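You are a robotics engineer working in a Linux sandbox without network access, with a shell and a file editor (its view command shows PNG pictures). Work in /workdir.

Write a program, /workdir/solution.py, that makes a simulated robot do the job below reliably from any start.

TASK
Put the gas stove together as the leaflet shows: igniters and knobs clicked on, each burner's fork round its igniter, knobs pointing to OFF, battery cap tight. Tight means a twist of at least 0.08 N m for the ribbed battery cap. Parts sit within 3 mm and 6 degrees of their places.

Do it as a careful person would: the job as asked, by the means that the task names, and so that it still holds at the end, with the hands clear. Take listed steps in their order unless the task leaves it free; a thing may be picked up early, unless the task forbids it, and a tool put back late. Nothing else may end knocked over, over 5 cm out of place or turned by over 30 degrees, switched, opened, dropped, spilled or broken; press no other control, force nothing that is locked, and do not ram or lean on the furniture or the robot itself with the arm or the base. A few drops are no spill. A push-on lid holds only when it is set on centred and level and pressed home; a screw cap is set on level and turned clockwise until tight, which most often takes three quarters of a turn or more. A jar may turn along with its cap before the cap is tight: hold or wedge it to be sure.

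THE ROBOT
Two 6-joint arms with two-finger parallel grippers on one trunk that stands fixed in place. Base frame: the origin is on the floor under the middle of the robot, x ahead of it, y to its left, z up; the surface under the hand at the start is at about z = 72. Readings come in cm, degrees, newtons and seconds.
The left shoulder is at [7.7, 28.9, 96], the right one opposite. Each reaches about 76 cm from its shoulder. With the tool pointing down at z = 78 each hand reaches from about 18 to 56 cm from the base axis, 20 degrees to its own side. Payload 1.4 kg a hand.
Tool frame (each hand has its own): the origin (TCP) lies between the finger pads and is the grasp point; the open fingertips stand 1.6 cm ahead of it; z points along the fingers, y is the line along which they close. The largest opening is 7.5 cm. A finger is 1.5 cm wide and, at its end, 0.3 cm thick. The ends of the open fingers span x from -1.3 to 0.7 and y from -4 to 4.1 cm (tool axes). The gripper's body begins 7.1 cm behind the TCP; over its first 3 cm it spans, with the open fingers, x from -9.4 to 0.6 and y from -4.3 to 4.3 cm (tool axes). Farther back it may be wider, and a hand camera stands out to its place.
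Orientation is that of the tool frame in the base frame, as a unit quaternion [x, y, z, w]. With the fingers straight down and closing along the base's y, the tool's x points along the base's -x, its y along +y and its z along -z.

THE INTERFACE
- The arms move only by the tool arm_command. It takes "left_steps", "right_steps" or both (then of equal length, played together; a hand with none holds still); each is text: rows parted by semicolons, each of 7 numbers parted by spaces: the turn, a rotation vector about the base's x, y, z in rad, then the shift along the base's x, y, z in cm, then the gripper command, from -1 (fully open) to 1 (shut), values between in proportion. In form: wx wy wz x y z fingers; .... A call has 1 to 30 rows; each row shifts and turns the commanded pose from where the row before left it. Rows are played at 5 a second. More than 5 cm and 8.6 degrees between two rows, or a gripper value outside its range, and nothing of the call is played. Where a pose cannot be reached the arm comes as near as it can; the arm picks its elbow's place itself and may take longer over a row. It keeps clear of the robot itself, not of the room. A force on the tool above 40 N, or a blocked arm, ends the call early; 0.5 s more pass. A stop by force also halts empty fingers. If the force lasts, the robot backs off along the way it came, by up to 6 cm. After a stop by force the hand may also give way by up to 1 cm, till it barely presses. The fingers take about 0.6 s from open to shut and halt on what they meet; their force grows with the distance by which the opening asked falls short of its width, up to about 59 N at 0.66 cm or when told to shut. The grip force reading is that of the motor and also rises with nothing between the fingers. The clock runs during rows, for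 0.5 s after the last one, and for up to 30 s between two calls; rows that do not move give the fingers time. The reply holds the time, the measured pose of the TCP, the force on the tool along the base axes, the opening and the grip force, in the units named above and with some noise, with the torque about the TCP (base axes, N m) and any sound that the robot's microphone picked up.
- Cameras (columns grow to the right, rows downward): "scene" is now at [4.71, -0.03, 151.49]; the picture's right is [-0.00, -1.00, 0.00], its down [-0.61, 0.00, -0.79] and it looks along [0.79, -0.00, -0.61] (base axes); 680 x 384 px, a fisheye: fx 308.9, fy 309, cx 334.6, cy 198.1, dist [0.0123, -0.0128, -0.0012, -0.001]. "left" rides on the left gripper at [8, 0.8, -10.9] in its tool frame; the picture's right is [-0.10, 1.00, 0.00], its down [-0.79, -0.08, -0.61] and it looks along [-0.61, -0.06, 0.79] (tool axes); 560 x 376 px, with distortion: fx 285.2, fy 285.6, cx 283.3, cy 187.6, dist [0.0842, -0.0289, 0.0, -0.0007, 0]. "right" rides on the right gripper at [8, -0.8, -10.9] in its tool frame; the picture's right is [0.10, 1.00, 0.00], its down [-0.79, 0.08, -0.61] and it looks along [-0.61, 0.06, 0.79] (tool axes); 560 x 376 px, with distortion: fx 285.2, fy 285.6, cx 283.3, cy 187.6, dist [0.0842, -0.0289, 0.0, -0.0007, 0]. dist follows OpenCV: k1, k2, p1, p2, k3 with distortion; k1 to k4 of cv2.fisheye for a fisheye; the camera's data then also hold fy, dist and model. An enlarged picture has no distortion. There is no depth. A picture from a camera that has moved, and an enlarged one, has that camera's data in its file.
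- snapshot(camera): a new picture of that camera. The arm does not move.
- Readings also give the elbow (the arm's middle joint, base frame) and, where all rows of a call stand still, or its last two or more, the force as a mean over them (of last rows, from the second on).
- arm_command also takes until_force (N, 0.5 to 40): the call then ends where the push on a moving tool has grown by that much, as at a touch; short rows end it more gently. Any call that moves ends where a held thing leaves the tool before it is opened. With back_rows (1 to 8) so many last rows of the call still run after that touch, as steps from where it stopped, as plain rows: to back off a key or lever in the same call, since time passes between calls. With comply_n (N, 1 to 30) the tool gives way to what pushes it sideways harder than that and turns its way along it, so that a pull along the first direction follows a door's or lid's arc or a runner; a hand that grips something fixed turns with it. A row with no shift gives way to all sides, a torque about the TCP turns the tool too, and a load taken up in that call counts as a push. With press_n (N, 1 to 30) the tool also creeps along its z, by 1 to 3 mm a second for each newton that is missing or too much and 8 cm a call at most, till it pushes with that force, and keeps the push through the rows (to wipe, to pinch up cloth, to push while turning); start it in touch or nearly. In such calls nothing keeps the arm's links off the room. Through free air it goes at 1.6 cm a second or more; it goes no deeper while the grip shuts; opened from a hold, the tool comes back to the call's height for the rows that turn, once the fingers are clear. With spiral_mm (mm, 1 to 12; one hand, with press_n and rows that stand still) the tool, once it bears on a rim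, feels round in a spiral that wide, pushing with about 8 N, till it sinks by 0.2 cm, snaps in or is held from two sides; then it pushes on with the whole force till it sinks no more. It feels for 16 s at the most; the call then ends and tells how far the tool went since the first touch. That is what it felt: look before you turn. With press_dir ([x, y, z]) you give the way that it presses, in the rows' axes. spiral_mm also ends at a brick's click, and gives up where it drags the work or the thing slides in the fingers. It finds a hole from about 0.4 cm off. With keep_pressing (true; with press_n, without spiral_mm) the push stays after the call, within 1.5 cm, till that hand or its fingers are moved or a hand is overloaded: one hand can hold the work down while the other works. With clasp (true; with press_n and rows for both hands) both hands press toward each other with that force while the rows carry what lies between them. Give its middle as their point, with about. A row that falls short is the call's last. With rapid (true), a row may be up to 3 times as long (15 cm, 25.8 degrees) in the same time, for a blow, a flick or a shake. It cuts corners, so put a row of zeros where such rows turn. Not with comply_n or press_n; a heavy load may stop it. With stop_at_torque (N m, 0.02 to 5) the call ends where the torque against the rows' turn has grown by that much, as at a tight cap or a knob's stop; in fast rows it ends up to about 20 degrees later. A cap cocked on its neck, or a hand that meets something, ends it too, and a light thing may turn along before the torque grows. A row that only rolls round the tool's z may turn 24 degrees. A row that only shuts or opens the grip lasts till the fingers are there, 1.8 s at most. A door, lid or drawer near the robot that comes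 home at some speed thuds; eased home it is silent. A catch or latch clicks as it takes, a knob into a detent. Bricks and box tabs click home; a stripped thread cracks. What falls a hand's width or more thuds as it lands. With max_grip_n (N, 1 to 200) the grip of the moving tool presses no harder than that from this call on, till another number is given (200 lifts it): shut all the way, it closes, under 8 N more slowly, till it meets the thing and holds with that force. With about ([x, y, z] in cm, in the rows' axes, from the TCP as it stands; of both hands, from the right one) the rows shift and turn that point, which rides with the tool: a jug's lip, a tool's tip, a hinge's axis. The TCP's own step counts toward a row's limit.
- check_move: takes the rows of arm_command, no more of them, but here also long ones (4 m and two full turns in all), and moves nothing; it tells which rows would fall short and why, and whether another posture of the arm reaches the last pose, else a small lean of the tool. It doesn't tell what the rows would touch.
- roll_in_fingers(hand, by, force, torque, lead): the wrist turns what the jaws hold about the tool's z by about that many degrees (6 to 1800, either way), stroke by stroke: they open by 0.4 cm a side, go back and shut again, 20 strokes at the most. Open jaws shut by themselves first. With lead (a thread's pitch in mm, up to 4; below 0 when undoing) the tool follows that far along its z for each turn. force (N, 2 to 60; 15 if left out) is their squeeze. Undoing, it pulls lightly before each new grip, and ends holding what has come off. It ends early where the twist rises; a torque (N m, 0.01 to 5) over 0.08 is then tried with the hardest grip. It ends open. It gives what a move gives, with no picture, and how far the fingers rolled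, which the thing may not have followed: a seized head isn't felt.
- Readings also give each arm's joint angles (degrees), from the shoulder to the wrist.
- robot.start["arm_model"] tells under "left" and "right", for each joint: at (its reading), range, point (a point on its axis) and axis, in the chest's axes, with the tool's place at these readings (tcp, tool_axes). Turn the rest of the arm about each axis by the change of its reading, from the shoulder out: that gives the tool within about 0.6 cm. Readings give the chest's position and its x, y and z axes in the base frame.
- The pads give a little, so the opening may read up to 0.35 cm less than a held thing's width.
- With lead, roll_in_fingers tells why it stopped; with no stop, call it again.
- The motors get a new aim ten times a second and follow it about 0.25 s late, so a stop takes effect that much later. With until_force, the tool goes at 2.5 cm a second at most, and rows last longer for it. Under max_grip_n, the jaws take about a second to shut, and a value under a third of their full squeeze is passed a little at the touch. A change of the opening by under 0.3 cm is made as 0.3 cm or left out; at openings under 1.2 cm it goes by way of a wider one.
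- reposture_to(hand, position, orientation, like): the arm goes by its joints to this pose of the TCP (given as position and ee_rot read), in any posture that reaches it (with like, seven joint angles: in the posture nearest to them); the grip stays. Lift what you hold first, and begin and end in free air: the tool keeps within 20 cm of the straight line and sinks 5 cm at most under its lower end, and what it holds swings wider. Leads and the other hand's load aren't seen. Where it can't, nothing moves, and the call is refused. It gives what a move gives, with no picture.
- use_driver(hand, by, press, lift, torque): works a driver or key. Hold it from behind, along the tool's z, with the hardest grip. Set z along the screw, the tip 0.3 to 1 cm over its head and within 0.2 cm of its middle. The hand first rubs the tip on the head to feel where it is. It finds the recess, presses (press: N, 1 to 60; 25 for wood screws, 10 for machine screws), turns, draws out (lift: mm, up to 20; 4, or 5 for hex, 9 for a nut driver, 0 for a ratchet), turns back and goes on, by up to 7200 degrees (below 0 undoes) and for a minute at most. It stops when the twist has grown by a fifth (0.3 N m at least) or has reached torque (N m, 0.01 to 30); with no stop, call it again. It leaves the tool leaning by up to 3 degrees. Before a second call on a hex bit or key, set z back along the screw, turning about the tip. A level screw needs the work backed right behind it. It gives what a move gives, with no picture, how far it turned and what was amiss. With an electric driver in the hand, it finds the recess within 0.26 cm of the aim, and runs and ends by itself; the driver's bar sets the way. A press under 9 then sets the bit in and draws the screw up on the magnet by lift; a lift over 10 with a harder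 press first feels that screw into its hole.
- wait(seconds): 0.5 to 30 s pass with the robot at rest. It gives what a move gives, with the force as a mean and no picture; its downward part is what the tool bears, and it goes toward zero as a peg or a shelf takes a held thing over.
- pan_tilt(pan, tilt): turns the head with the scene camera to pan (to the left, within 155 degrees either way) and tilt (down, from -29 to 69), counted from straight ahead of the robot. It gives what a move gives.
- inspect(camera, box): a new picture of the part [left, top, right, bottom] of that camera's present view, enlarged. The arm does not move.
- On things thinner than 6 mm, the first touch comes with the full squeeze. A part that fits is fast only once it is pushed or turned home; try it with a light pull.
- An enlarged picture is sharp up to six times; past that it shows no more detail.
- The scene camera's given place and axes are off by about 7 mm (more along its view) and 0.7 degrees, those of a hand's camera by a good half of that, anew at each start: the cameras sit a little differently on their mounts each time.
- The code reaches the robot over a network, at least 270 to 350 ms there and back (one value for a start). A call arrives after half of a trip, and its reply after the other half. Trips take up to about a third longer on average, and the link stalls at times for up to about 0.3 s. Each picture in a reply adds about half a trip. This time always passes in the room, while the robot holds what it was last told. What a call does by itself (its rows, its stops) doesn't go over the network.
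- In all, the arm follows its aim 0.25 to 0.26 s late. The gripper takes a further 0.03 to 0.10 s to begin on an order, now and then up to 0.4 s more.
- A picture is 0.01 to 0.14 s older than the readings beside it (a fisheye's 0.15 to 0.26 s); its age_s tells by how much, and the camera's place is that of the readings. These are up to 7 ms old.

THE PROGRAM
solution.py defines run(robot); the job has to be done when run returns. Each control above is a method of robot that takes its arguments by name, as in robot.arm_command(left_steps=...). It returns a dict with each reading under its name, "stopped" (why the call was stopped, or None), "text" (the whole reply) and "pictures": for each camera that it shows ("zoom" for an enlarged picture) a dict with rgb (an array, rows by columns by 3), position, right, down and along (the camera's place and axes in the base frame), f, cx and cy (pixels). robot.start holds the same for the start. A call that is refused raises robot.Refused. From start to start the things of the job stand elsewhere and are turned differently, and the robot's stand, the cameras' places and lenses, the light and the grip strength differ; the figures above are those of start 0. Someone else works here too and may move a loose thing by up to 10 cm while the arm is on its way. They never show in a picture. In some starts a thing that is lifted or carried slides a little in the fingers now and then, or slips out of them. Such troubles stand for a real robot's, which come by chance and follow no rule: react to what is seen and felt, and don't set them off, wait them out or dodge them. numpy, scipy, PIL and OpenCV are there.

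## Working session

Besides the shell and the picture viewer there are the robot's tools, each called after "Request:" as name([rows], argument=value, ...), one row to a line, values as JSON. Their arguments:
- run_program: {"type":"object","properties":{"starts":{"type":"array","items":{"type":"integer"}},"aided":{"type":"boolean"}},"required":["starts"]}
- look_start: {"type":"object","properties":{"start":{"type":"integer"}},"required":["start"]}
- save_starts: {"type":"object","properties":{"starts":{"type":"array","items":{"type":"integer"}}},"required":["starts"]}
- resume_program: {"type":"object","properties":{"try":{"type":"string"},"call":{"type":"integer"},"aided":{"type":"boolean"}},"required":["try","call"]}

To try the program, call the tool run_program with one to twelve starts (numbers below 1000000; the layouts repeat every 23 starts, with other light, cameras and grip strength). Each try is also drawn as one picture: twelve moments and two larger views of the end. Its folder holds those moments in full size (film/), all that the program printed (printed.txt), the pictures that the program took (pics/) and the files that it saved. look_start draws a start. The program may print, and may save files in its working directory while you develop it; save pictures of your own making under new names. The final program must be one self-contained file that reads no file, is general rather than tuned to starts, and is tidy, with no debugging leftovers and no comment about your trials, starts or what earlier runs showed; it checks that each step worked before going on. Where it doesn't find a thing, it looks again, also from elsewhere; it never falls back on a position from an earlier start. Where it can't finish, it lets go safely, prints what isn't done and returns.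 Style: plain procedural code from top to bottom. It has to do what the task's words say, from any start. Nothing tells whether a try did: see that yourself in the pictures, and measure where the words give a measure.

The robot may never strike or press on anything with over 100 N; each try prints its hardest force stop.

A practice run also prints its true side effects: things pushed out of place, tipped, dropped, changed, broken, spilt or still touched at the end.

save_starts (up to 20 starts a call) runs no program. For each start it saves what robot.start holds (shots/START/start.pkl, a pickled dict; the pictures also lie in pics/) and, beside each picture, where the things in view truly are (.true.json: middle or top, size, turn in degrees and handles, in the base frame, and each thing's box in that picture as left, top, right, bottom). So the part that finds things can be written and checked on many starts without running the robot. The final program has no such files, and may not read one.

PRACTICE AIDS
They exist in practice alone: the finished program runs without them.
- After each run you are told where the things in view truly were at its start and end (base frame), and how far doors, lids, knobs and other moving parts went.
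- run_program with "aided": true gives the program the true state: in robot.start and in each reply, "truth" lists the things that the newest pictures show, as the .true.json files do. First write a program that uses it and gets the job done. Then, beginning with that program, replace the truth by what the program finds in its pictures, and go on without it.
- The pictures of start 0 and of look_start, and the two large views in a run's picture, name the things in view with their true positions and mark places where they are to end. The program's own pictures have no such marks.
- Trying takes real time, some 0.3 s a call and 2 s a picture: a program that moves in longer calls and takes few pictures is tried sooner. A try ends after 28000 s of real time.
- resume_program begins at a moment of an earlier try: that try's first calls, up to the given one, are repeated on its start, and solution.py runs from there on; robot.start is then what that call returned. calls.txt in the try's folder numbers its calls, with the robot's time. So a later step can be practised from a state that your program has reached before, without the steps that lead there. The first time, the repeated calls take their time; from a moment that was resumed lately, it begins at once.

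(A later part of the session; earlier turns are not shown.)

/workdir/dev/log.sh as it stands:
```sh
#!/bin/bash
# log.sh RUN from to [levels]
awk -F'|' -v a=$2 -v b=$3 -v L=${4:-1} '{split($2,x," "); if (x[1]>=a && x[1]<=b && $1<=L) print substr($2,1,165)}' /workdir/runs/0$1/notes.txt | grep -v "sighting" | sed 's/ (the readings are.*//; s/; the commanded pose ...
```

```bash
cd /workdir/dev; grep "sighting rack" ../runs/043_start148/notes.txt | head -12 | cut -c1-100; ./log.sh 43_start148 0 60 1 | cut -c1-120 | grep -v calibrate; ls ../runs/043_start148 | grep ^k00 | head -22 | tr '\n' ' '; python show.py 43_start148 4 380 12:h 13:h 40:h 42:h 44:h 46:h 49:h 52:h 2>&1 | tail -3
```

```text
0 fingers left 0.97 [-0.06,0.18,0.31,0.17,-0.13,0.07]
0 fingers right 0.94 [-0.19,0.05,0.2,-0.18,-0.14,-0.39]
13 scene 0.99 [0.32,-0.03,0.92,0.6,-1.71,1.46]
13 lost ['rack', 'drip ring', 'bezel'] 0
25 errors [-0.,-1.3,-0.02,-0.,-0.25,0.84,-0.01,0.67,0.73,1.86,1.84,2.77,-0.09,0.05,-0.05,0.01,-0.,-0.02,0.49,0.08,0.62]
35 errors [-0.83,-0.88,0.65,0.04,-0.35,0.33,0.11,0.27,0.11,1.57,-0.36,1.68,0.09,0.1,0.01,0.02,0.01,-0.01,0.16,-0.05,0.46
39 lost ['rack', 'drip ring', 'bezel'] 0
41 lost ['rack', 'drip ring', 'bezel'] 0
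43 lost ['rack', 'bezel'] 0
45 lost ['rack', 'bezel'] 0
47 lost ['rack'] 0
49 lost ['rack'] 0
52 lost ['rack'] 0
52 ==  0 igniter -1 t 260
58 scene 0.99 [0.35,-0.05,0.01,0.01,0.09,1.44]
58 lost ['rack'] 0
60 lost ['rack'] 0
k0013_1.pkl k0013_2.pkl k0013_3.pkl k0015_4.pkl k0017_5.pkl k0019_6.pkl k0021_7.pkl k0023_8.pkl k0025_9.pkl k0029_10.pkl k0031_11.pkl k0033_12.pkl k0035_13.pkl k0039_14.pkl k0041_15.pkl k0043_16.pkl k0045_17.pkl k0047_18.pkl k0049_19.pkl k0052_20.pkl k0058_21.pkl k0058_22.pkl 
```

View /tmp/m.png

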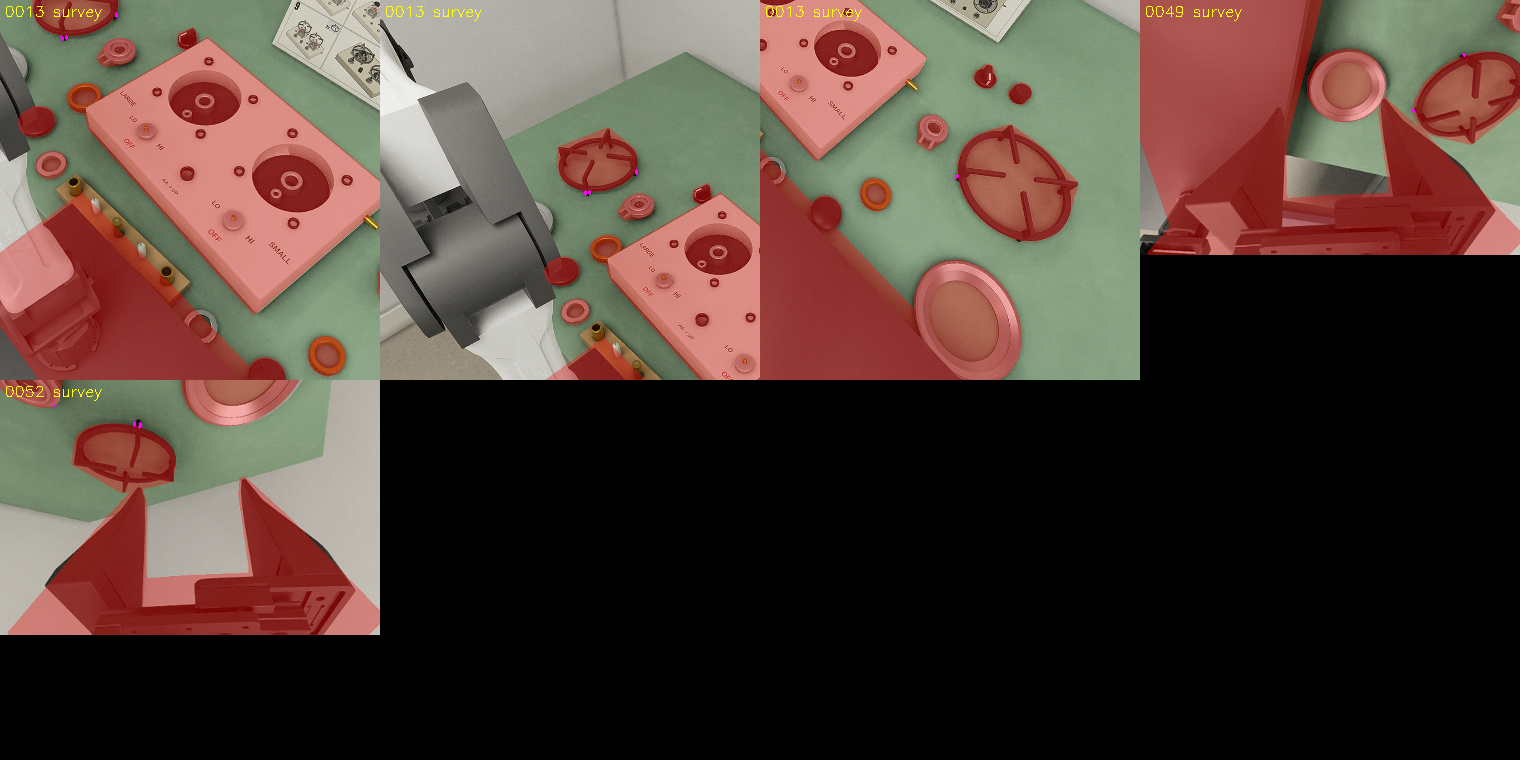

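```bash
cd /workdir; ls; ls dev; wc -l src/*; cat dev/l10c.py; cat src/e_find*
```

```text
dev
pics
runs
shots
solution.py
src
start0
ba.py
body.pkl
build.py
calls.py
crop.py
dry.py
dry2.py
dry3.py
dry3b.py
e1.py
e10.py
e2.py
e3.py
e4.py
e5.py
e6.py
e7.py
e8.py
e9.py
ed.py
explib.py
f2.py
fallen.py
far.py
fingfit.py
harness.py
keys.txt
kin.py
kin0.py
l10.py
l10b.py
l10c.py
l10d.py
l10e.py
layouts.pkl
lib.py
log.sh
makers.py
mk.sh
mklay.py
mont.py
plan_view.py
r1.py
r2.py
r3.py
r4.py
r5.py
r6.py
r7.py
rk.py
rk2.py
rk3.py
rk4.py
rk5.py
show.py
src_022
src_023
src_024
src_027
src_032
src_034
src_035
src_037
src_038
src_040
src_042
stove_ba.py
t1.py
t10.py
t11.py
t12.py
t13.py
t14.py
t15.py
t16.py
t17.py
t18.py
t19.py
t2.py
t20.py
t21.py
t22.py
t23.py
t24.py
t25.py
t26.py
t27.py
t28.py
t29.py
t3.py
t30.py
t31.py
t32.py
t33.py
t4.py
t5.py
t6.py
t7.py
t7b.py
t8.py
t9.py
vis0.py
    83 src/a_base.py
    88 src/b_shape.py
   167 src/c_parts.py
   141 src/d_vision.py
   218 src/e_find.py
   321 src/f_arm.py
   241 src/g_see.py
   350 src/h_plan.py
   384 src/i_handle.py
   119 src/z_run.py
  2112 total
from rk import *
job=state('042_start125',930)
R=upright((20.4,41.6,72),-88)
job['things']=[t for t in job['things'] if t['kind']!='rack' and 'slot' not in t]+[dict(kind='rack',pose=R),dict(kind='battery',pose=R@frame((0,0,.6)),slot=IN_RACK[2])]
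th=candidates(job,'bezel')[0];part=HANDLING['bezel'];boxes=obstacles(job,th)
P0=np.array((19.8,24.1,72.3));hand=np.vstack([finger_points(0,True),GRIPPER]);rnd=np.random.default_rng(0);res=[]
for arm in job['arms'].values():
    for x in rnd.uniform((-40,-40,-180),(40,40,180),(6000,3)):
        Rm=turn((*x[:2],0))@tool_rotation(x[2],0);T=frame(P0-Rm@(-.2,0,1.55),Rm)
        q,sp=angles_for(arm,T)
        if sp>1 and feasible(arm,q):
            P=parts(arm,T,hand,72,boxes,2);res.append((min(P[0][1:]),arm['name'],x.round(),P[0],P[1]))
print(len(res))
for r in sorted(res,key=lambda r:-r[0])[:12]: print('  ',*r)
for dy in (2,4,6,8,10,12):
  for dx in (0,2):
    t=dict(th,pose=upright((19.8+dx,24.1-dy,72)));j=dict(job,things=[o for o in job['things'] if o is not th]+[t])
    p=plan_move(j,t,part,[job['stove']@seat_of('bezel',1)]);print(dx,dy,round(min(p['cost'],999)),p.get('arm',{}).get('name'),end=' | ')
print()
for run in ('42_start125','32_start10'):
  for zz in (1.03,1.045):
    fs=sorted(glob.glob(rundir(run)+'/k001*_1.pkl'));p=kept(fs[0]);p['hidden'][:]=0
    hide(p, [PLATFORM * (x, y, z) for x in (0, .5, 1) for y in np.linspace(-1.03, 1.03, 21) for z in (1, zz)], 1)
    j=pickle.load(open(sorted(glob.glob(rundir(run)+'/state*'))[0],'rb'));hide_stove(j,p)
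    grid=table_grid(j['stove'][:3,3],40,.45);grid=grid[in_view(p,project(p,grid))]
    print(run,zz,[(k,[(round(m,2),T[:2,3].round(1),round(yaw_of(T))) for m,T in sightings(p,k,grid,2)]) for k in ('rack','bezel')])
# ---------------------------------------------------------------- finding things

def colours(picture):
    """How far each pixel looks like the table, and like light, black and brass things, judged against the table's
    own colour. What is dark and has the table's tint may be a shadow or a black thing."""
    if 'colours' not in picture:
        rgb = picture['rgb'] + 2
        green = (rgb[..., 1] > 1.1 * rgb[..., 0]) & (rgb[..., 1] > 1.05 * rgb[..., 2])
        red, light, blue = np.log(rgb / np.median(rgb[green] if green.any() else rgb[0], 0)).transpose(2, 0, 1)
        dark, tinted = light < -.8, red - light > .11
        brass = tinted & (blue - red < -.55)
        picture['colours'] = dict(table=~tinted * np.where(dark, .6, 1), black=(dark & ~brass) * np.where(tinted, 1, .7),
                                  brass=brass, light=tinted & ~dark & ~brass)
    return picture['colours']


def share_of(picture, colour, points):
    """The share of the points that show a colour; a point out of sight counts as a third."""
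    pixels = project(picture, points)
    cell = np.clip(pixels + .5, 0, picture['size'] - 1).astype(int)
    return np.where(in_view(picture, pixels), colours(picture)[colour][cell[..., 1], cell[..., 0]], .33).mean(-1)


def samples(shape):
    """Points that show a shape's colour from above, and points in the air around it."""
    if 'body' not in shape:
        reach = shape['radius'] + 1.4
        points = np.random.default_rng(0).uniform((-reach, -reach, 0), (reach, reach, shape['height']), (60000, 3))
        solid = inside(shape, points)
        upper = ~inside(shape, points + UP * .2) & (points[:, 2] > .4 * shape['height'])
        shape['body'] = points[solid & (upper | (shape['colour'] == 'black'))][:70]
        beside = [inside(shape, points + .7 * np.array([np.cos(a), np.sin(a), 0])) for a in np.arange(8) * np.pi / 4]
        shape['air'] = points[~solid & np.any(beside, 0)][:200]
    return shape['body'], shape['air']


def likeness(picture, kind, places, yaw):
    """From -1 to 1, how well the colours at these nearby places match a thing of this kind."""
    shape, R = SHAPES[kind], turn(UP * yaw)
    body, air = samples(shape)
    eye = (picture['pose'][:3, 3] - places.mean(0)) @ R
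    air = air[~blocked(shape, air, eye) & ~blocked(shape, air, eye, -1)]
    body, air = (places[:, None] + points @ R.T for points in (body, air))
    around = share_of(picture, 'table', air) - share_of(picture, shape['colour'], air)
    return share_of(picture, shape['colour'], body) + (around - 1) / 2


def table_grid(middle, reach, step):
    x, y = np.meshgrid(np.arange(-reach, reach, step), np.arange(-reach, reach, step))
    return np.c_[middle[0] + x.ravel(), middle[1] + y.ravel(), np.full(x.size, TABLE)]


def hide(picture, points, margin):
    """Leave out the part of a picture that lies within these points' outline."""
    points = apply(inverse(picture['pose']), points)
    if (points[:, 2] > 1).sum() > 2:
        hull = cv2.convexHull(np.clip(lens(picture, points[points[:, 2] > 1]), -9000, 9000).astype(np.int32))
        cv2.fillPoly(picture['hidden'], [hull], 1)
        cv2.polylines(picture['hidden'], [hull], True, 1, 2 * margin)
        picture.pop('edges', None)


def pointer_merit(picture, T):
    """Below zero unless a knob's fin is plainly brighter on the side where its pointer should be."""
    line = np.array([(0, y, 2.6) for y in (-1.3, -.9, -.5, .5, .9, 1.3)])
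    cell = np.clip(project(picture, apply(T, line)) + .5, 0, picture['size'] - 1).astype(int)
    brightness = picture['rgb'][cell[:, 1], cell[:, 0], 1]
    return np.clip(np.log((brightness[:3].mean() + 5) / (brightness[3:].mean() + 5)) - 1.2, -1, .1)


def find_fin(picture, T):
    """A knob's pose, turned so that its fin lies on the picture's edges and its pointer on a bright line."""
    poses, merits, maps = [T @ upright((0, 0, 0), yaw) for yaw in range(0, 360, 8)], [], edge_maps(picture, 2)
    for pose in poses:
        pixels, across = normals(picture, *visible_edges(picture, SHAPES['knob'], pose, ()))
        cell = np.clip(pixels + .5, 0, picture['size'] - 1).astype(int)
        merits.append(maps[direction_of(across), cell[:, 1], cell[:, 0]].mean() + pointer_merit(picture, pose) / 8)
    return poses[np.argmax(merits)]


def find_fork(picture, kind, T):
    """A burner head's pose, turned so that its fork lies on the picture's edges and on a light colour."""
    along, maps = -SHAPES[kind]['radius'] - np.linspace(.15, 1.3, 6), edge_maps(picture, 1.5)
    prongs, gaps, sides = ([(x, y, 2.3) for x in across for y in along]
                           for across in ((-.85, .85), (-1.6, 0, 1.6), (-1.08, -.62, .62, 1.08)))
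    poses, merits = [T @ upright((0, 0, 0), yaw) for yaw in range(0, 360, 3)], []
    for pose in poses:
        pixels, across = normals(picture, apply(pose, sides), pose[:3, 1])
        cell = np.clip(pixels + .5, 0, picture['size'] - 1).astype(int)
        light = share_of(picture, 'light', apply(pose, prongs)) - share_of(picture, 'light', apply(pose, gaps)) / 2
        merits.append(maps[direction_of(across), cell[:, 1], cell[:, 0]].mean() + light / 2)
    return poses[np.argmax(merits)]


def find_prongs(picture, T):
    """A pan support's pose, turned so that its prongs lie on black."""
    prongs = [(x * a, y * a, 4.5) for a in np.linspace(1.8, 4.8, 9) for x in (-1, 1) for y in (-1, 1)]
    return max((T @ upright((0, 0, 0), yaw) for yaw in sorted(range(-45, 45, 3), key=abs)),
               key=lambda pose: share_of(picture, 'black', apply(pose, prongs)))


def fit_thing(picture, kind, T, doubt, others=()):
    """As fit_pose, for a loose thing whose fork, prongs or pointer may lie another way than T has it."""
    fit = fit_pose(picture, SHAPES[kind], T, doubt, others)
    if kind.endswith(('head', 'support', 'knob')) and fit[1] > 0:
        turned = (find_fin(picture, fit[0]) if kind == 'knob' else
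                  find_fork(picture, kind, fit[0]) if kind.endswith('head') else find_prongs(picture, fit[0]))
        if abs(wrap(yaw_of(turned) - yaw_of(fit[0]))) > 5:
            again = fit_pose(picture, SHAPES[kind], upright((*turned[:2, 3], T[2, 3]), yaw_of(turned)),
                             doubt / 4 + spread(0, 0, 3, 0, 0, 0), others)
            return max(again, fit, key=lambda fit: fit[1] + pointer_merit(picture, fit[0])) if kind == 'knob' else again
    return fit


def refine(picture, kind, place, yaw):
    """The merit and the pose of a thing that stands near a place. Only its ends tell where the rack stands along its length."""
    T, share, _ = fit_thing(picture, kind, upright(place, yaw), spread(.2, .2, 15, .4, .4, .1))
    if kind == 'rack':
        corners = in_view(picture, project(picture, apply(T, list(product((-12.5, 12.5), (-2, 2), (2,))))))
        share -= .3 * (not corners.reshape(2, 2).any(1).all())
    return share + likeness(picture, kind, T[None, :3, 3], yaw_of(T))[0] + (kind == 'knob') * pointer_merit(picture, T), T


def patches(picture, places):
    """The places, in groups that the camera sees from about the same direction."""
    cells = np.round(places[:, :2] / (.14 * (picture['pose'][2, 3] - TABLE))) @ (1, 1000)
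    return [places[cells == cell] for cell in np.unique(cells)]


def sightings(picture, kind, grid, count):
    """Likely poses of things of a kind on the table, each with its merit."""
    shape, found = SHAPES[kind], []
    step = {'rack': 6, 'pan support': 15}.get(kind, 30)
    for yaw in np.arange(0, 180 if kind == 'knob' else shape['period'] or 1, step):
        body, air = (points @ turn(UP * yaw).T for points in samples(shape))
        places = grid[share_of(picture, shape['colour'], grid[:, None] + body[:3]) > .3]
        places = places[share_of(picture, shape['colour'], places[:, None] + body[:12]) > .5]
        places = places[share_of(picture, 'table', places[:, None] + air[:30]) > .15]
        for near in patches(picture, places):
            found += [(merit, place, yaw) for merit, place in zip(likeness(picture, kind, near, yaw), near) if merit > .4]
    chosen = []
    for merit, place, yaw in sorted(found, key=lambda item: -item[0]):
        if len(chosen) < count and all(length(place - other[:3, 3]) > shape['radius'] + 1.5 for _, other in chosen):
            chosen.append(refine(picture, kind, place, yaw))
    return chosen


def find_things(pictures, wanted, grid):
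    """Poses of the wanted kinds (a list, with repeats) among the grid's places. Big things are found first
    and then left out of the pictures, so that no piece of them passes for a small thing."""
    things, wanted = [], list(wanted)
    for least, most in ((4, 99), (2, 4), (0, 2)):
        kinds = {kind for kind in wanted if least < SHAPES[kind]['radius'] <= most}
        found = []
        for picture in pictures:
            places = grid[in_view(picture, project(picture, grid))]
            found += [(merit, kind, T) for kind in kinds
                      for merit, T in sightings(picture, kind, places, wanted.count(kind) + 1 + (most < 5))]
        for merit, kind, T in sorted(found, key=lambda item: -item[0]):
            free = all(length(T[:3, 3] - thing['pose'][:3, 3]) > 2.5 for thing in things)
            note('sighting', kind, merit, T[:3, 3], yaw_of(T), free and kind in wanted, level=2)  # dev
            if merit > 1.1 and kind in wanted and free:
                wanted.remove(kind)
                things.append(dict(kind=kind, pose=T))
                for picture in pictures:
                    hide(picture, apply(T, SHAPES[kind]['points']), 1)
    return things


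def lowest(kind, T):
    return min(apply(T, SHAPES[kind]['points'])[:, 2].min(), T[2, 3])


def resting(kind, lean, yaw):
    """The pose of a part that rests with this lean, with its middle over the origin."""
    T = frame(R=turn(UP * yaw) @ turn((0, lean, 0))) @ frame(-UP * SHAPES[kind]['height'] / 2)
    return raised(T, -lowest(kind, T))


def fallen_sightings(picture, kind, grid, others, poses, least=.5):
    """Poses, the best first, of a part that may rest in any way on the grid's places, or at one of the given poses.
    The picture must confirm at least the given share of its edges."""
    shape, maps, found = SHAPES[kind], edge_maps(picture, np.clip(picture['focus'][0] / 500, 1.2, 3)), []
    grid = grid[in_view(picture, project(picture, grid + UP))]
    for T in [resting(kind, lean, yaw) for lean in TOPPLING[kind] for yaw in range(0, 360 if lean == 90 else 1, 12)]:
        core = apply(T, np.outer((.7, .8), UP * shape['height']))
        for near in patches(picture, grid[share_of(picture, shape['colour'], grid[:, None] + core) > .6]):
            points, tangents = visible_edges(picture, shape, frame(near.mean(0)) @ T, ())
            cell = np.clip(project(picture, near[:, None] - near.mean(0) + points[::2]) + .5, 0, picture['size'] - 1).astype(int)
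            merits = maps[direction_of(normals(picture, points, tangents)[1])[::2], cell[..., 1], cell[..., 0]].mean(1)
            found.append((merits.max(), frame(near[merits.argmax()]) @ T))
    starts, chosen = list(poses), []
    for _, T in sorted(found, key=lambda item: -item[0]):
        if len(starts) < 10 and all(length((T - other)[:3, 3]) > 1.5 or T[:3, 2] @ other[:3, 2] < .9 for other in starts):
            starts.append(T)
    for start in starts:
        T, share, _ = fit_pose(picture, shape, start, spread(1, 1, 5, .3, .3, .4), others)
        merit = (share - .4 - abs(T[2, 3] - start[2, 3]) / 8) * np.sqrt(len(visible_edges(picture, shape, T, others)[0]))
        chosen += [(merit, T)] * int(share > least)
        note('fallen', kind, share, merit, apply(T, UP * shape['height'] / 2), lean_of(T), T[:2, 2], T[2, 3] - start[2, 3], level=2)  # dev
    return [T for _, T in sorted(chosen, key=lambda item: -item[0])]


def find_stove(picture):
    """The stove's rough pose: a light top with two dark wells, and free table in front and at the sides."""
    top = [(x, y, TOP) for x in (-18.5, 0, 18.5) for y in (-11.5, -4, 3.7, 11.5)] + [(x, -4, TOP) for x in (-10, 10)]
    floor = [(x + a, BURNER_Y + b, 3.2) for x in (-10, 10) for a, b in ((-3, 1), (3, 1), (-2, 3.5), (2, 3.5))]
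    around = [(x, y, TOP) for x in (-22.5, 22.5) for y in (-8, 0, 10)] + [(x, -14.5, 0) for x in (-18, -14, 14, 18)]
    grid, best = table_grid((50, 0), 80, 1.), (.5, None)
    grid = grid[share_of(picture, 'light', grid[:, None] + np.array(top)[5:7]) > .4]
    for yaw in range(-150, -29, 5):
        merit = sum(share_of(picture, colour, grid[:, None] + np.array(points) @ turn(UP * yaw).T)
                    for colour, points in (('light', top), ('black', floor), ('table', around))) / 3
        if len(grid) and merit.max() > best[0]:
            best = merit.max(), upright(grid[merit > merit.max() - .01].mean(0), yaw)
    return best[1]
```

```bash
cd /workdir; cat src/d_vision*
```

```text
# ---------------------------------------------------------------- pictures

def read_picture(data):
    R = Rotation.from_matrix(np.column_stack([data['right'], data['down'], data['along']])).as_matrix()
    rgb = np.asarray(data['rgb'], np.float32)
    return dict(pose=frame(data['position'], R), focus=np.array([data['f'], data.get('fy', data['f'])]),
                middle=np.array([data['cx'], data['cy']]), dist=data.get('dist'), model=data.get('model'),
                rgb=cv2.GaussianBlur(rgb, (0, 0), .8), size=np.array(rgb.shape[1::-1]),
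                raw=np.asarray(data['rgb'], np.uint8),  # dev
                hidden=np.zeros(rgb.shape[:2], np.uint8))


def lens(picture, points):
    """Pixels of points given in the camera's frame."""
    xy = points[..., :2] / np.maximum(points[..., 2:], 1e-2)
    r2, k = np.sum(xy * xy, -1, keepdims=True), picture['dist']
    if picture['model'] == 'fisheye':
        r = np.sqrt(r2) + 1e-9
        t2 = np.arctan(r) ** 2
        xy = xy * np.sqrt(t2) * (1 + t2 * (k[0] + t2 * (k[1] + t2 * (k[2] + t2 * k[3])))) / r
    elif picture['model'] == 'radial':
        r2, p = np.minimum(r2, 2.2), np.array([k[3], k[2]])
        xy = xy * (1 + r2 * (k[0] + r2 * (k[1] + r2 * k[4])) + 2 * np.clip(xy @ p, -.01, .01)[..., None]) + r2 * p
    return xy * picture['focus'] + picture['middle']


def project(picture, points):
    return lens(picture, apply(inverse(picture['pose']), points))


def in_view(picture, pixels):
    cell = np.clip(pixels + .5, 0, picture['size'] - 1).astype(int)
    within = ((pixels > 3) & (pixels < picture['size'] - 4)).all(-1)
    return within & (picture['hidden'][cell[..., 1], cell[..., 0]] == 0)


def normals(picture, points, tangents):
    pixels = project(picture, points)
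    along = project(picture, points + .01 * tangents) - pixels
    return pixels, along[:, ::-1] * (-1, 1) / (length(along)[:, None] + 1e-12)


def direction_of(across):
    return np.round(np.arctan2(across[:, 1], across[:, 0]) / (np.pi / 8)).astype(int) % 8


def edge_maps(picture, blur):
    """How strongly each pixel lies on an edge, for eight directions of the edge's normal."""
    if 'edges' not in picture:
        gx, gy = (cv2.Sobel(picture['rgb'], cv2.CV_32F, *order) / 8 for order in ((1, 0), (0, 1)))
        xx, xy, yy = (gx * gx).sum(2), (gx * gy).sum(2), (gy * gy).sum(2)
        strength, angle = np.sqrt(xx + yy), np.arctan2(2 * xy, xx - yy) / 2
        strength = strength / (strength + 10)
        picture['edges'] = [np.where(picture['hidden'], .06, strength * np.cos(angle - k * np.pi / 8) ** 8)
                            .astype(np.float32) for k in range(8)]
    grow = np.ones((2 * int(blur / 2 + .5) + 1,) * 2)
    return np.array([cv2.GaussianBlur(cv2.dilate(layer, grow), (0, 0), blur * .7) for layer in picture['edges']])


def find_edges(picture, pixels, across, reach):
    """Along each normal, the offset of the best edge within reach, and whether there is one."""
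    offsets = np.arange(-reach - 1, reach + 1.01, .5)
    line = (pixels[:, None] + offsets[:, None] * across[:, None]).astype(np.float32)
    colours = cv2.remap(picture['rgb'], line[..., 0], line[..., 1], cv2.INTER_CUBIC, borderMode=cv2.BORDER_REPLICATE)
    slope = length(colours[:, 2:] - colours[:, :-2])
    before, here, after = slope[:, :-2], slope[:, 1:-1], slope[:, 2:]
    offsets = offsets[2:-2]
    merit = np.where((here > before) & (here >= after), here * np.exp(-.5 * (offsets / (.6 * reach)) ** 2), 0)
    best = np.arange(len(pixels)), merit.argmax(1)
    fine = .25 * (before - after)[best] / np.minimum((before - 2 * here + after)[best], -1e-6)
    return offsets[best[1]] + np.clip(fine, -.5, .5), (merit[best] > 2.5) & in_view(picture, pixels)


def visible_edges(picture, shape, T, others):
    eye = picture['pose'][:3, 3]
    points, tangents = edges(shape, apply(inverse(T), eye))
    points, tangents = apply(T, points), tangents @ T[:3, :3].T
    seen = apply(inverse(picture['pose']), points)[:, 2] > 3
    for other, place in others:
        seen &= ~blocked(other, apply(inverse(place), points), apply(inverse(place), eye))
    return points[seen], tangents[seen]


def search_pose(picture, points, tangents, doubt, pivot):
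    """The motion, drawn from the doubt and narrowed in rounds, that best lays the points on the picture's edges."""
    random = np.random.default_rng(0)
    pixels, across = normals(picture, points, tangents)
    keep = np.flatnonzero((np.abs(pixels - picture['size'] / 2) < picture['size'] * .6).all(1))
    if len(keep) < 12:
        return np.zeros(6)
    keep = random.permutation(keep)[:220]
    layer = direction_of(across[keep])
    root, weight, view = np.linalg.cholesky(doubt).T, np.linalg.inv(doubt), inverse(picture['pose'])
    tries, blur, scale = random.normal(size=(2000, 6)) @ root * 1.2, None, .4
    tries[0] = 0
    while True:
        moved = (points[keep] - pivot) @ turn(tries[:, :3]).transpose(0, 2, 1) + (pivot + tries[:, None, 3:])
        where = lens(picture, apply(view, moved))
        blur = np.clip(np.median(length(where - pixels[keep])) / 5, 2.5, 12) if blur is None else blur * .6
        cell = np.clip(where + .5, 0, picture['size'] - 1).astype(int)
        score = edge_maps(picture, blur)[layer, cell[..., 1], cell[..., 0]]
        score = np.where((np.abs(cell - where) < 1).all(-1), score, .06).mean(1)
        best = tries[np.argsort(.002 * np.sum(tries @ weight * tries, 1) - score)[:20]]
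        if blur < 1.6:
            return best[0]
        tries = np.vstack([best, np.repeat(best, 45, 0) + random.normal(size=(900, 6)) @ root * scale])
        scale *= .5


def fit_pose(picture, shape, T, doubt, others=(), pivot=None, search=True):
    """Fit a shape's pose to the picture, from T with the given covariance of twists about the pivot.
    Gives the pose, the share of its edges that the picture confirms, and the doubt that is left."""
    pivot = apply(T, UP * shape['height'] / 2) if pivot is None else pivot
    x, start = np.zeros(6), T
    if search:
        x = search_pose(picture, *visible_edges(picture, shape, T, others), doubt, pivot)
    zoom = np.clip(picture['focus'][0] / 600, 1, 1.6)
    # Blur and shading shift an outline slightly, so its size tells the distance only roughly.
    depth = np.r_[0, 0, 0, pivot - picture['pose'][:3, 3]] * .025 / max(shape['radius'], shape['height'] / 2)
    for reach in np.array([5, 3.5, 2.5, 2.5]) * zoom:
        T = twist(x, pivot) @ start
        if reach > 3 * zoom:
            points, tangents = visible_edges(picture, shape, T, others)
            points, tangents = apply(start @ inverse(T), points), tangents @ T[:3, :3] @ start[:3, :3].T
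        if len(points) < 12:
            return start, 0., doubt
        pixels, across = normals(picture, apply(twist(x, pivot), points), tangents @ turn(x[:3]).T)
        offsets, found = find_edges(picture, pixels, across, reach)
        goal = pixels + offsets[:, None] * across
        for _ in range(3):
            misses = [np.sum((project(picture, apply(twist(x + dx, pivot), points)) - goal) * across, 1)[found]
                      for dx in np.vstack([np.zeros(6), 1e-3 * np.eye(6)])]
            slopes = (np.array(misses[1:]) - misses[0]) / 1e-3
            trust = 1 / (1 + (misses[0] / (.25 * reach)) ** 2) / zoom ** 2
            information = slopes * trust @ slopes.T
            evidence = information @ x - slopes @ (trust * misses[0])
            x = np.linalg.solve(information + np.linalg.inv(doubt + np.outer(depth, depth)), evidence)
    share = np.sum(np.abs(misses[0]) < .8 * zoom) / max(in_view(picture, pixels).sum(), 25)
    x = doubt @ np.linalg.solve(doubt + np.outer(depth, depth), x)
    information = np.linalg.solve(np.eye(6) + information @ np.outer(depth, depth), information)
    return twist(x, pivot) @ start, share, np.linalg.inv(information + np.linalg.inv(doubt))
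```

```bash
cd /workdir; cat src/z_run*; cat src/g_see*
```

```text
# ---------------------------------------------------------------- the job

def steps():
    """The leaflet's steps in order: the part, and the side of the stove that it goes on."""
    sized = lambda part: [('large ' + part, -1), ('small ' + part, 1)]
    both = lambda part: [(part, -1), (part, 1)]
    return (both('igniter') + both('mixer tube') + both('drip ring') + sized('burner head') + sized('flame ring')
            + sized('burner cap') + both('bezel') + [('battery', 0)] + both('knob') + [('battery cap', 0)] + both('pan support'))


def look_again(job):
    """Find what has gone from its place: with the head, and then from elsewhere with the hands."""
    job['stale'] = False
    make_room(job)
    survey(job)
    search_by_hand(job)


def back_off(job, arm):
    """Rise clear after a setback. A flat part that has slipped out is first looked for where it was taken."""
    held = arm['held']
    if held and not holds(arm, held):
        held['thing']['last'] = np.r_[held_pose(arm)[:2, 3], TABLE]
        job['fallen' if held['kind'] in TOPPLING else 'things'].append(held['thing'])
        job['stale'] |= held['kind'] in TOPPLING
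        arm['held'] = None
    rise_clear(arm)


def fit_part(job, kind, side):
    """Bring a part to its seat, by way of other places if need be, and try again after a setback.
    Tells whether it sits there."""
    plan, detours, searches = None, 0, 0
    for _ in range(18):
        try:
            holding = plan and plan['arm']['held']
            if job['stale'] or not (holding or candidates(job, kind)):
                searches += 1
                if searches > 5:
                    break
                look_again(job)
            if not holding:
                plan = None
                plan = next_move(job, kind, job['stove'] @ seat_of(kind, side), detours)
                if not come_over(job, plan):
                    continue
                if 'pull' in plan:
                    drag(job, plan)
                    detours += 1
                    continue
                take(job, plan)
            if 'rake' in plan and plan['arm']['rakes']:
                rake_in(job, plan['arm'])
            if plan['fetch']:
                set_down(job, plan['arm'], job['stove'] @ plan['end'])
                detours += 1
                checkpoint(job, 'fetched')  # dev
                continue
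            DEV['seat'] = plan['end']  # dev
            seated = put(job, plan['arm'], plan['end'])
            job['seated'] += [(kind, plan['end'])] * int(seated)
            return seated
        except Setback as trouble:
            print(f'Setback: {trouble}')
            note('SETBACK', trouble, level=0)  # dev
            if plan:
                keep('setback', hand_picture(plan['arm']), [])  # dev
                back_off(job, plan['arm'])
            if DEV['n'] > 1100: break  # dev
    return False


def begin(job):
    """Find the stove and the parts, and calibrate both arms."""
    make_room(job)
    survey(job)
    for arm in job['arms'].values():
        calibrate(job, arm)
    search_by_hand(job)
    job['outline'] = outline_of(job)


def stand_down(job):
    """Put down whatever is still held, and take the hands clear."""
    for arm in job['arms'].values():
        for _ in range(3):
            try:
                if arm['held']:
                    set_down(job, arm, arm['held']['thing']['pose'])
                park(arm)
                break
            except Setback as trouble:
                print(f'Setback: {trouble}')
                back_off(job, arm)


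def run(robot):
    robot = Proxy(robot)  # dev
    unsure = set(SIDE)
    job = dict(robot=robot, arms={name: new_arm(robot, name, unsure) for name in SIDE}, stove=None, things=[],
               seated=[], lost=list(ON_TABLE), fallen=[], slots=list(IN_RACK), stale=False)
    if RESUME: job = restore(robot)  # dev
    todo = steps()
    try:
        begin(job)
        while todo:
            # Bezels and battery belong to one step of the leaflet; the battery goes first where it must free a bezel.
            if todo[0][0] == 'bezel' and any(cramped(job, thing) for thing in job['things']):
                todo.sort(key=lambda step: step[0] != 'battery')
            if not wanted_step(job, *todo[0]): todo.pop(0); continue  # dev
            if not fit_part(job, *todo[0]):
                break
            todo.pop(0)
    except (Setback, robot.Refused) as trouble:
        print(f'Stopped: {trouble}')
    checkpoint(job, 'end')  # dev
    stand_down(job)
    for kind, side in todo:
        print(f"Not done: the {kind} {('in the middle', 'on the right', 'on the left')[side]}")
# ---------------------------------------------------------------- looking

def new_arm(robot, name, unsure):
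    """An arm's state. Its camera's true place on the gripper is found from the fingers in the first picture."""
    doubt = spread(.8, .8, 1, 1.2, 1.2, 1.2, .5, .6, .6, 2, 1, 2, .3, .3, .3, .05, .05, .05, .7, .7, .7)
    arm = dict(name=name, side=SIDE[name], robot=robot, grip=-1, held=None, errors=np.zeros(len(doubt)), doubt=doubt,
               pulse=np.tile(PULSE_START, (2, 1)), unsure=unsure, views=0, rakes=2)
    take_readings(arm, robot.start)
    picture = read_picture(robot.start['pictures'][name])
    picture['pose'] = arm['given_mount'] = inverse(arm['read']) @ picture['pose']
    T, share, _ = fit_pose(picture, fingers_shape(arm['width']), np.eye(4), spread(.4, .4, .4, .3, .3, .3))
    note('fingers', name, share, twist_of(T))  # dev
    arm['mount'] = inverse(T) @ picture['pose']
    arm['lens'] = {key: picture[key] for key in ('focus', 'middle', 'dist', 'model', 'size')}
    return arm


def box_around(view, points, margin):
    """The box of a camera's view that holds these points."""
    pixels = project(view, points)
    size = min((pixels.max(0) - pixels.min(0)).max() + 2 * margin, view['size'].min())
    corner = np.clip((pixels.max(0) + pixels.min(0) - size) / 2, 0, view['size'] - size)
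    return [int(value) for value in (*corner, *(corner + size))]


def hand_picture(arm, points=None, margin=25):
    """A picture from the hand, enlarged round the points if there are any, with the fingers left out."""
    if points is None:
        data = arm['robot'].snapshot(camera=arm['name'])['pictures'][arm['name']]
    else:
        box = box_around(dict(arm['lens'], pose=tool_pose(arm) @ arm['mount']), points, margin)
        data = arm['robot'].inspect(camera=arm['name'], box=box)['pictures']['zoom']
    picture = read_picture(data)
    arm['q'] = backward(arm['side'], picture['pose'] @ inverse(arm['given_mount']))[0]
    picture['pose'] = tool_pose(arm) @ arm['mount']
    for piece in FINGER_PIECES:
        for side in (1, -1):
            corners = np.array([(x, side * (arm['width'] / 2 + y), z) for x, z, *span in piece for y in span])
            hide(picture, apply(tool_pose(arm), corners), int(1 + picture['focus'][0] / 190))
    return picture


def tool_rotation(yaw, tilt):
    """The tool pointing down and, by the tilt, forward along the yaw, with the fingers side by side."""
    return turn(UP * yaw) @ turn((0, 180 - tilt, 0))


def view_from(job, arm, T, points=None):
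    """A picture from the hand at this pose, or None if it does not get there."""
    try:
        make_room(job, arm)
        travel(arm, T)
        return hand_picture(arm, points)
    except Setback as trouble:
        print(f'Setback: {trouble}')
        note('SETBACK', trouble, level=0)  # dev
        rise_clear(arm)


def standing(job):
    """The shapes and poses of the parts that are already on the stove."""
    return [(SHAPES[kind], job['stove'] @ seat) for kind, seat in job['seated']]


def calibrate(job, arm):
    """Find the arm's errors from how the stove looks to its camera from several poses."""
    side = arm['side']
    for x, y, z, tilt, swing in ((14, -16, 19, 15, 0), (12, -6, 16, 35, 0), (3, -12, 15, 25, -15), (18, -13, 14, 5, -25),
                                 (8, -18, 13, 40, 20), (12, -2, 13, 35, 0)):
        point = apply(job['stove'], (-side * x, y, z))
        poses = [frame(point, tool_rotation(heading(arm, point) + side * swing, tilt + more))
                 for more in (*range(0, 56 - tilt, 5), -10, -20, -30)]
        poses = [T for T in poses if can_reach(arm, T, 2)]
        picture = poses and view_from(job, arm, poses[0])
        if not picture:
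            continue
        pivot = tool_pose(arm)[:3, 3]
        H = np.array([twist_of(tool_pose(arm, errors=arm['errors'] + change) @ inverse(tool_pose(arm)), pivot)
                      for change in -.01 * np.eye(len(arm['errors']))]).T * 100
        doubt = H @ arm['doubt'] @ H.T + spread(.12, .12, .15, .08, .08, .05)
        T, share, left = fit_pose(picture, SHAPES['stove'], job['stove'], doubt, standing(job), pivot)
        note('calibrate', share, twist_of(T @ inverse(job['stove']), pivot))  # dev
        keep('calibrate', picture, [('stove', T)])  # dev
        if share > .6:
            gain = arm['doubt'] @ H.T @ np.linalg.inv(doubt)
            arm['errors'] = arm['errors'] + gain @ twist_of(T @ inverse(job['stove']), pivot)
            arm['doubt'] = arm['doubt'] - gain @ (doubt - left) @ gain.T
            arm['views'] += 1
    note('errors', arm['errors'])  # dev


def ready_arms(job):
    return [arm for arm in job['arms'].values() if arm['views'] > 1]


def scene_pictures(job, stove):
    """Enlarged pictures from the head of a stove that stands about there, and of the table on both its sides."""
    job['robot'].pan_tilt(pan=float(np.degrees(np.arctan2(stove[1, 3], stove[0, 3]))), tilt=52)
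    wide = read_picture(job['robot'].snapshot(camera='scene')['pictures']['scene'])
    boxes = [box_around(wide, apply(stove, [(x, -5, 1)]), 95) for x in (0, -38, 38)]
    return [read_picture(job['robot'].inspect(camera='scene', box=box)['pictures']['zoom']) for box in boxes]


def survey(job):
    """Find the stove with the head's camera, and then the things whose places are not known."""
    for pan in (None, 0, 45, -45):
        guess = job['stove']
        if pan is not None:
            job['robot'].pan_tilt(pan=pan, tilt=52)
            guess = find_stove(read_picture(job['robot'].snapshot(camera='scene')['pictures']['scene']))
        if guess is None:
            continue
        pictures = scene_pictures(job, guess)
        T, share, _ = fit_pose(pictures[0], SHAPES['stove'], guess, spread(.8, .8, 3, 1.5, 1.5, 1), standing(job))
        note('scene', share, twist_of(T @ inverse(guess), guess[:3, 3]))  # dev
        if share > .5:
            break
    else:
        raise Setback('the stove is not to be seen')
    if job['stove'] is None or length(T[:2, 3] - job['stove'][:2, 3]) + abs(yaw_of(T) - yaw_of(job['stove'])) / 3 > .6:
        job['stove'] = upright((*T[:2, 3], TABLE), yaw_of(T))
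    for picture in pictures:
        picture['pose'] = job['stove'] @ inverse(T) @ picture['pose']
    spot_lost(job, pictures, table_grid(job['stove'][:3, 3], 70, .45))


def view_of(job, spot, distance, points=None):
    """A picture of a spot from the hand that gets best to that distance from it, or None."""
    views, fingers, boxes = [], finger_points(7.5, True), obstacles(job)
    for tilt, swing, arm in product(range(-30, 41, 10), (0, -40, 40), ready_arms(job)):
        T = frame(spot, tool_rotation(heading(arm, spot) + swing, tilt)) @ frame((distance / 5.5, 0, -distance))
        if (T @ arm['mount'])[0, 3] > PLATFORM[0] and posture_cost(arm, T, fingers, TABLE, boxes, 3.2) < BLOCKED:
            views.append((abs(tilt - 10) + abs(swing) + length(spot[:2] - (6, 30 * arm['side'])) / 2, arm, T))
    return view_from(job, *min(views, key=lambda view: view[0])[1:], points) if views else None


def hide_things(picture, things):
    for shape, T in things:
        hide(picture, apply(T, shape['points']), 1)


def hide_stove(job, picture):
    hide(picture, apply(job['stove'], list(product((-20.3, 20.3), (-13, 13), (1, TOP)))), 1)


def loose(job, rack):
    """The shapes and poses of the rack (if rack is true), or of the other things that are not yet on the stove."""
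    return [(SHAPES[thing['kind']], thing['pose']) for thing in job['things'] if (thing['kind'] == 'rack') == rack]


def ground_grid(job, middle, reach, step):
    """Places on the table, the rack and the stove."""
    grid = table_grid(middle, reach, step)
    for T, half, _, height in obstacles(job):
        grid[(np.abs(apply(inverse(T), grid))[:, :2] < half).all(1) & (half[1] > 1), 2] = TABLE + height
    return grid


def spot_fallen(job, thing, pictures):
    """Look closely wherever the pictures show something like a part that may have fallen, to see whether and how it lies
    there. A mixer tube looks the same at both ends; it has most likely fallen away from where it stood."""
    kind, old, rack = thing['kind'], thing['pose'], loose(job, True)
    middle, grid = UP * SHAPES[kind]['height'] / 2, ground_grid(job, thing['last'], 40, .3)
    grid, spots = grid[[remoteness(job, place) < 80 and depth_within(job, place) > -9 for place in grid]], []
    pale = SHAPES[kind]['colour'] == SHAPES['stove']['colour']
    for picture in pictures if pale else ():
        hide_stove(job, picture)
    for T in [T for picture in pictures for T in fallen_sightings(picture, kind, grid, rack, [old])[:4]]:
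        spots += [apply(T, middle)] * all(length(apply(T, middle) - spot) > 3 for spot in spots)
    for spot in sorted(spots, key=lambda spot: length(spot - old[:3, 3]) + length(spot - thing['last']))[:4]:
        picture = view_of(job, spot, 15, spot + list(product((-3.5, 3.5), (-3.5, 3.5), (0,))))
        if not picture:
            continue
        hide_things(picture, loose(job, False) + standing(job))
        if pale:
            hide_stove(job, picture)
        found = fallen_sightings(picture, kind, ground_grid(job, spot, 4, .15), rack, [old], .76)
        keep('fallen', picture, [(kind, T) for T in found[:1]])  # dev
        for T in found[:1]:
            if kind == 'mixer tube' and fallen(T) and T[:2, 2] @ (spot - old[:3, 3])[:2] < 0:
                T = T @ frame(2 * middle, turn((0, 180, 0)))
            back = 'slot' in thing and not fallen(T) and length((T - old)[:3, 3]) < 1.2
            job['things'].append(thing if back else dict(kind=kind, pose=T))
            job['slots'] += [thing['slot']] if back else []
            note('FOUND', kind, back, apply(T, middle), lean_of(T), T[:2, 2], level=0)  # dev
            return True
    return False


def spot_lost(job, pictures, grid):
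    for picture in pictures:
        hide(picture, [PLATFORM * (x, y, z) for x in (0, .5, 1) for y in np.linspace(-1.03, 1.03, 21) for z in (1, 1.04)], 1)
        hide_things(picture, loose(job, False) + standing(job))
    if hands_free(job):
        job['fallen'] = [thing for thing in job['fallen'] if not spot_fallen(job, thing, pictures)]
    for picture in pictures:
        hide_stove(job, picture)
        hide_things(picture, loose(job, True) + loose(job, False))
    for thing in find_things(pictures, job['lost'], grid):
        job['lost'].remove(thing['kind'])
        job['things'].append(thing)
        if thing['kind'] == 'rack':
            job['things'] += [dict(kind=slot[0], pose=thing['pose'] @ frame(slot[1]), slot=slot) for slot in job['slots']]
    for picture in pictures: keep('survey', picture, [(t['kind'], t['pose']) for t in job['things']])  # dev
    note('lost', job['lost'], len(job['fallen']))  # dev


def hands_free(job):
    return not any(arm['held'] for arm in job['arms'].values())


def search_by_hand(job):
    """Look over the table, place by place, with the hands' cameras for things that the head does not see."""
    spots = apply(job['stove'], [(30, 6, 0), (-30, 6, 0), (-30, -20, 0), (-6, -22, 0), (20, -22, 0), (45, -15, 0), (-48, -10, 0)])
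    for spot in [thing['last'] for thing in job['fallen']] + list(spots):
        picture = (job['lost'] or job['fallen']) and hands_free(job) and view_of(job, spot, 22)
        if picture:
            spot_lost(job, [picture], table_grid(spot, 28, .4))


def lose(job, thing):
    """Forget where a thing was. What stands in the rack is found again with the rack; what can fall over may have fallen."""
    racked = 'slot' in thing
    job['things'] = [other for other in job['things']
                     if other is not thing and not (racked and ('slot' in other or other['kind'] == 'rack'))]
    if thing['kind'] in TOPPLING and not racked:
        job['fallen'].append(dict(thing, last=thing['pose'][:3, 3]))
    else:
        job['lost'].append('rack' if racked else thing['kind'])
    job['stale'] = True


def outline_of(job):
    """The hull of everything that stands on the table, within which there surely is table."""
    things = [dict(kind='stove', pose=job['stove'])] + job['things']
    points = np.vstack([apply(thing['pose'], SHAPES[thing['kind']]['points']) for thing in things])
    return cv2.convexHull(points[:, :2].astype(np.float32))


def depth_within(job, point):
    return cv2.pointPolygonTest(job['outline'], tuple(point[:2]), True)
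```

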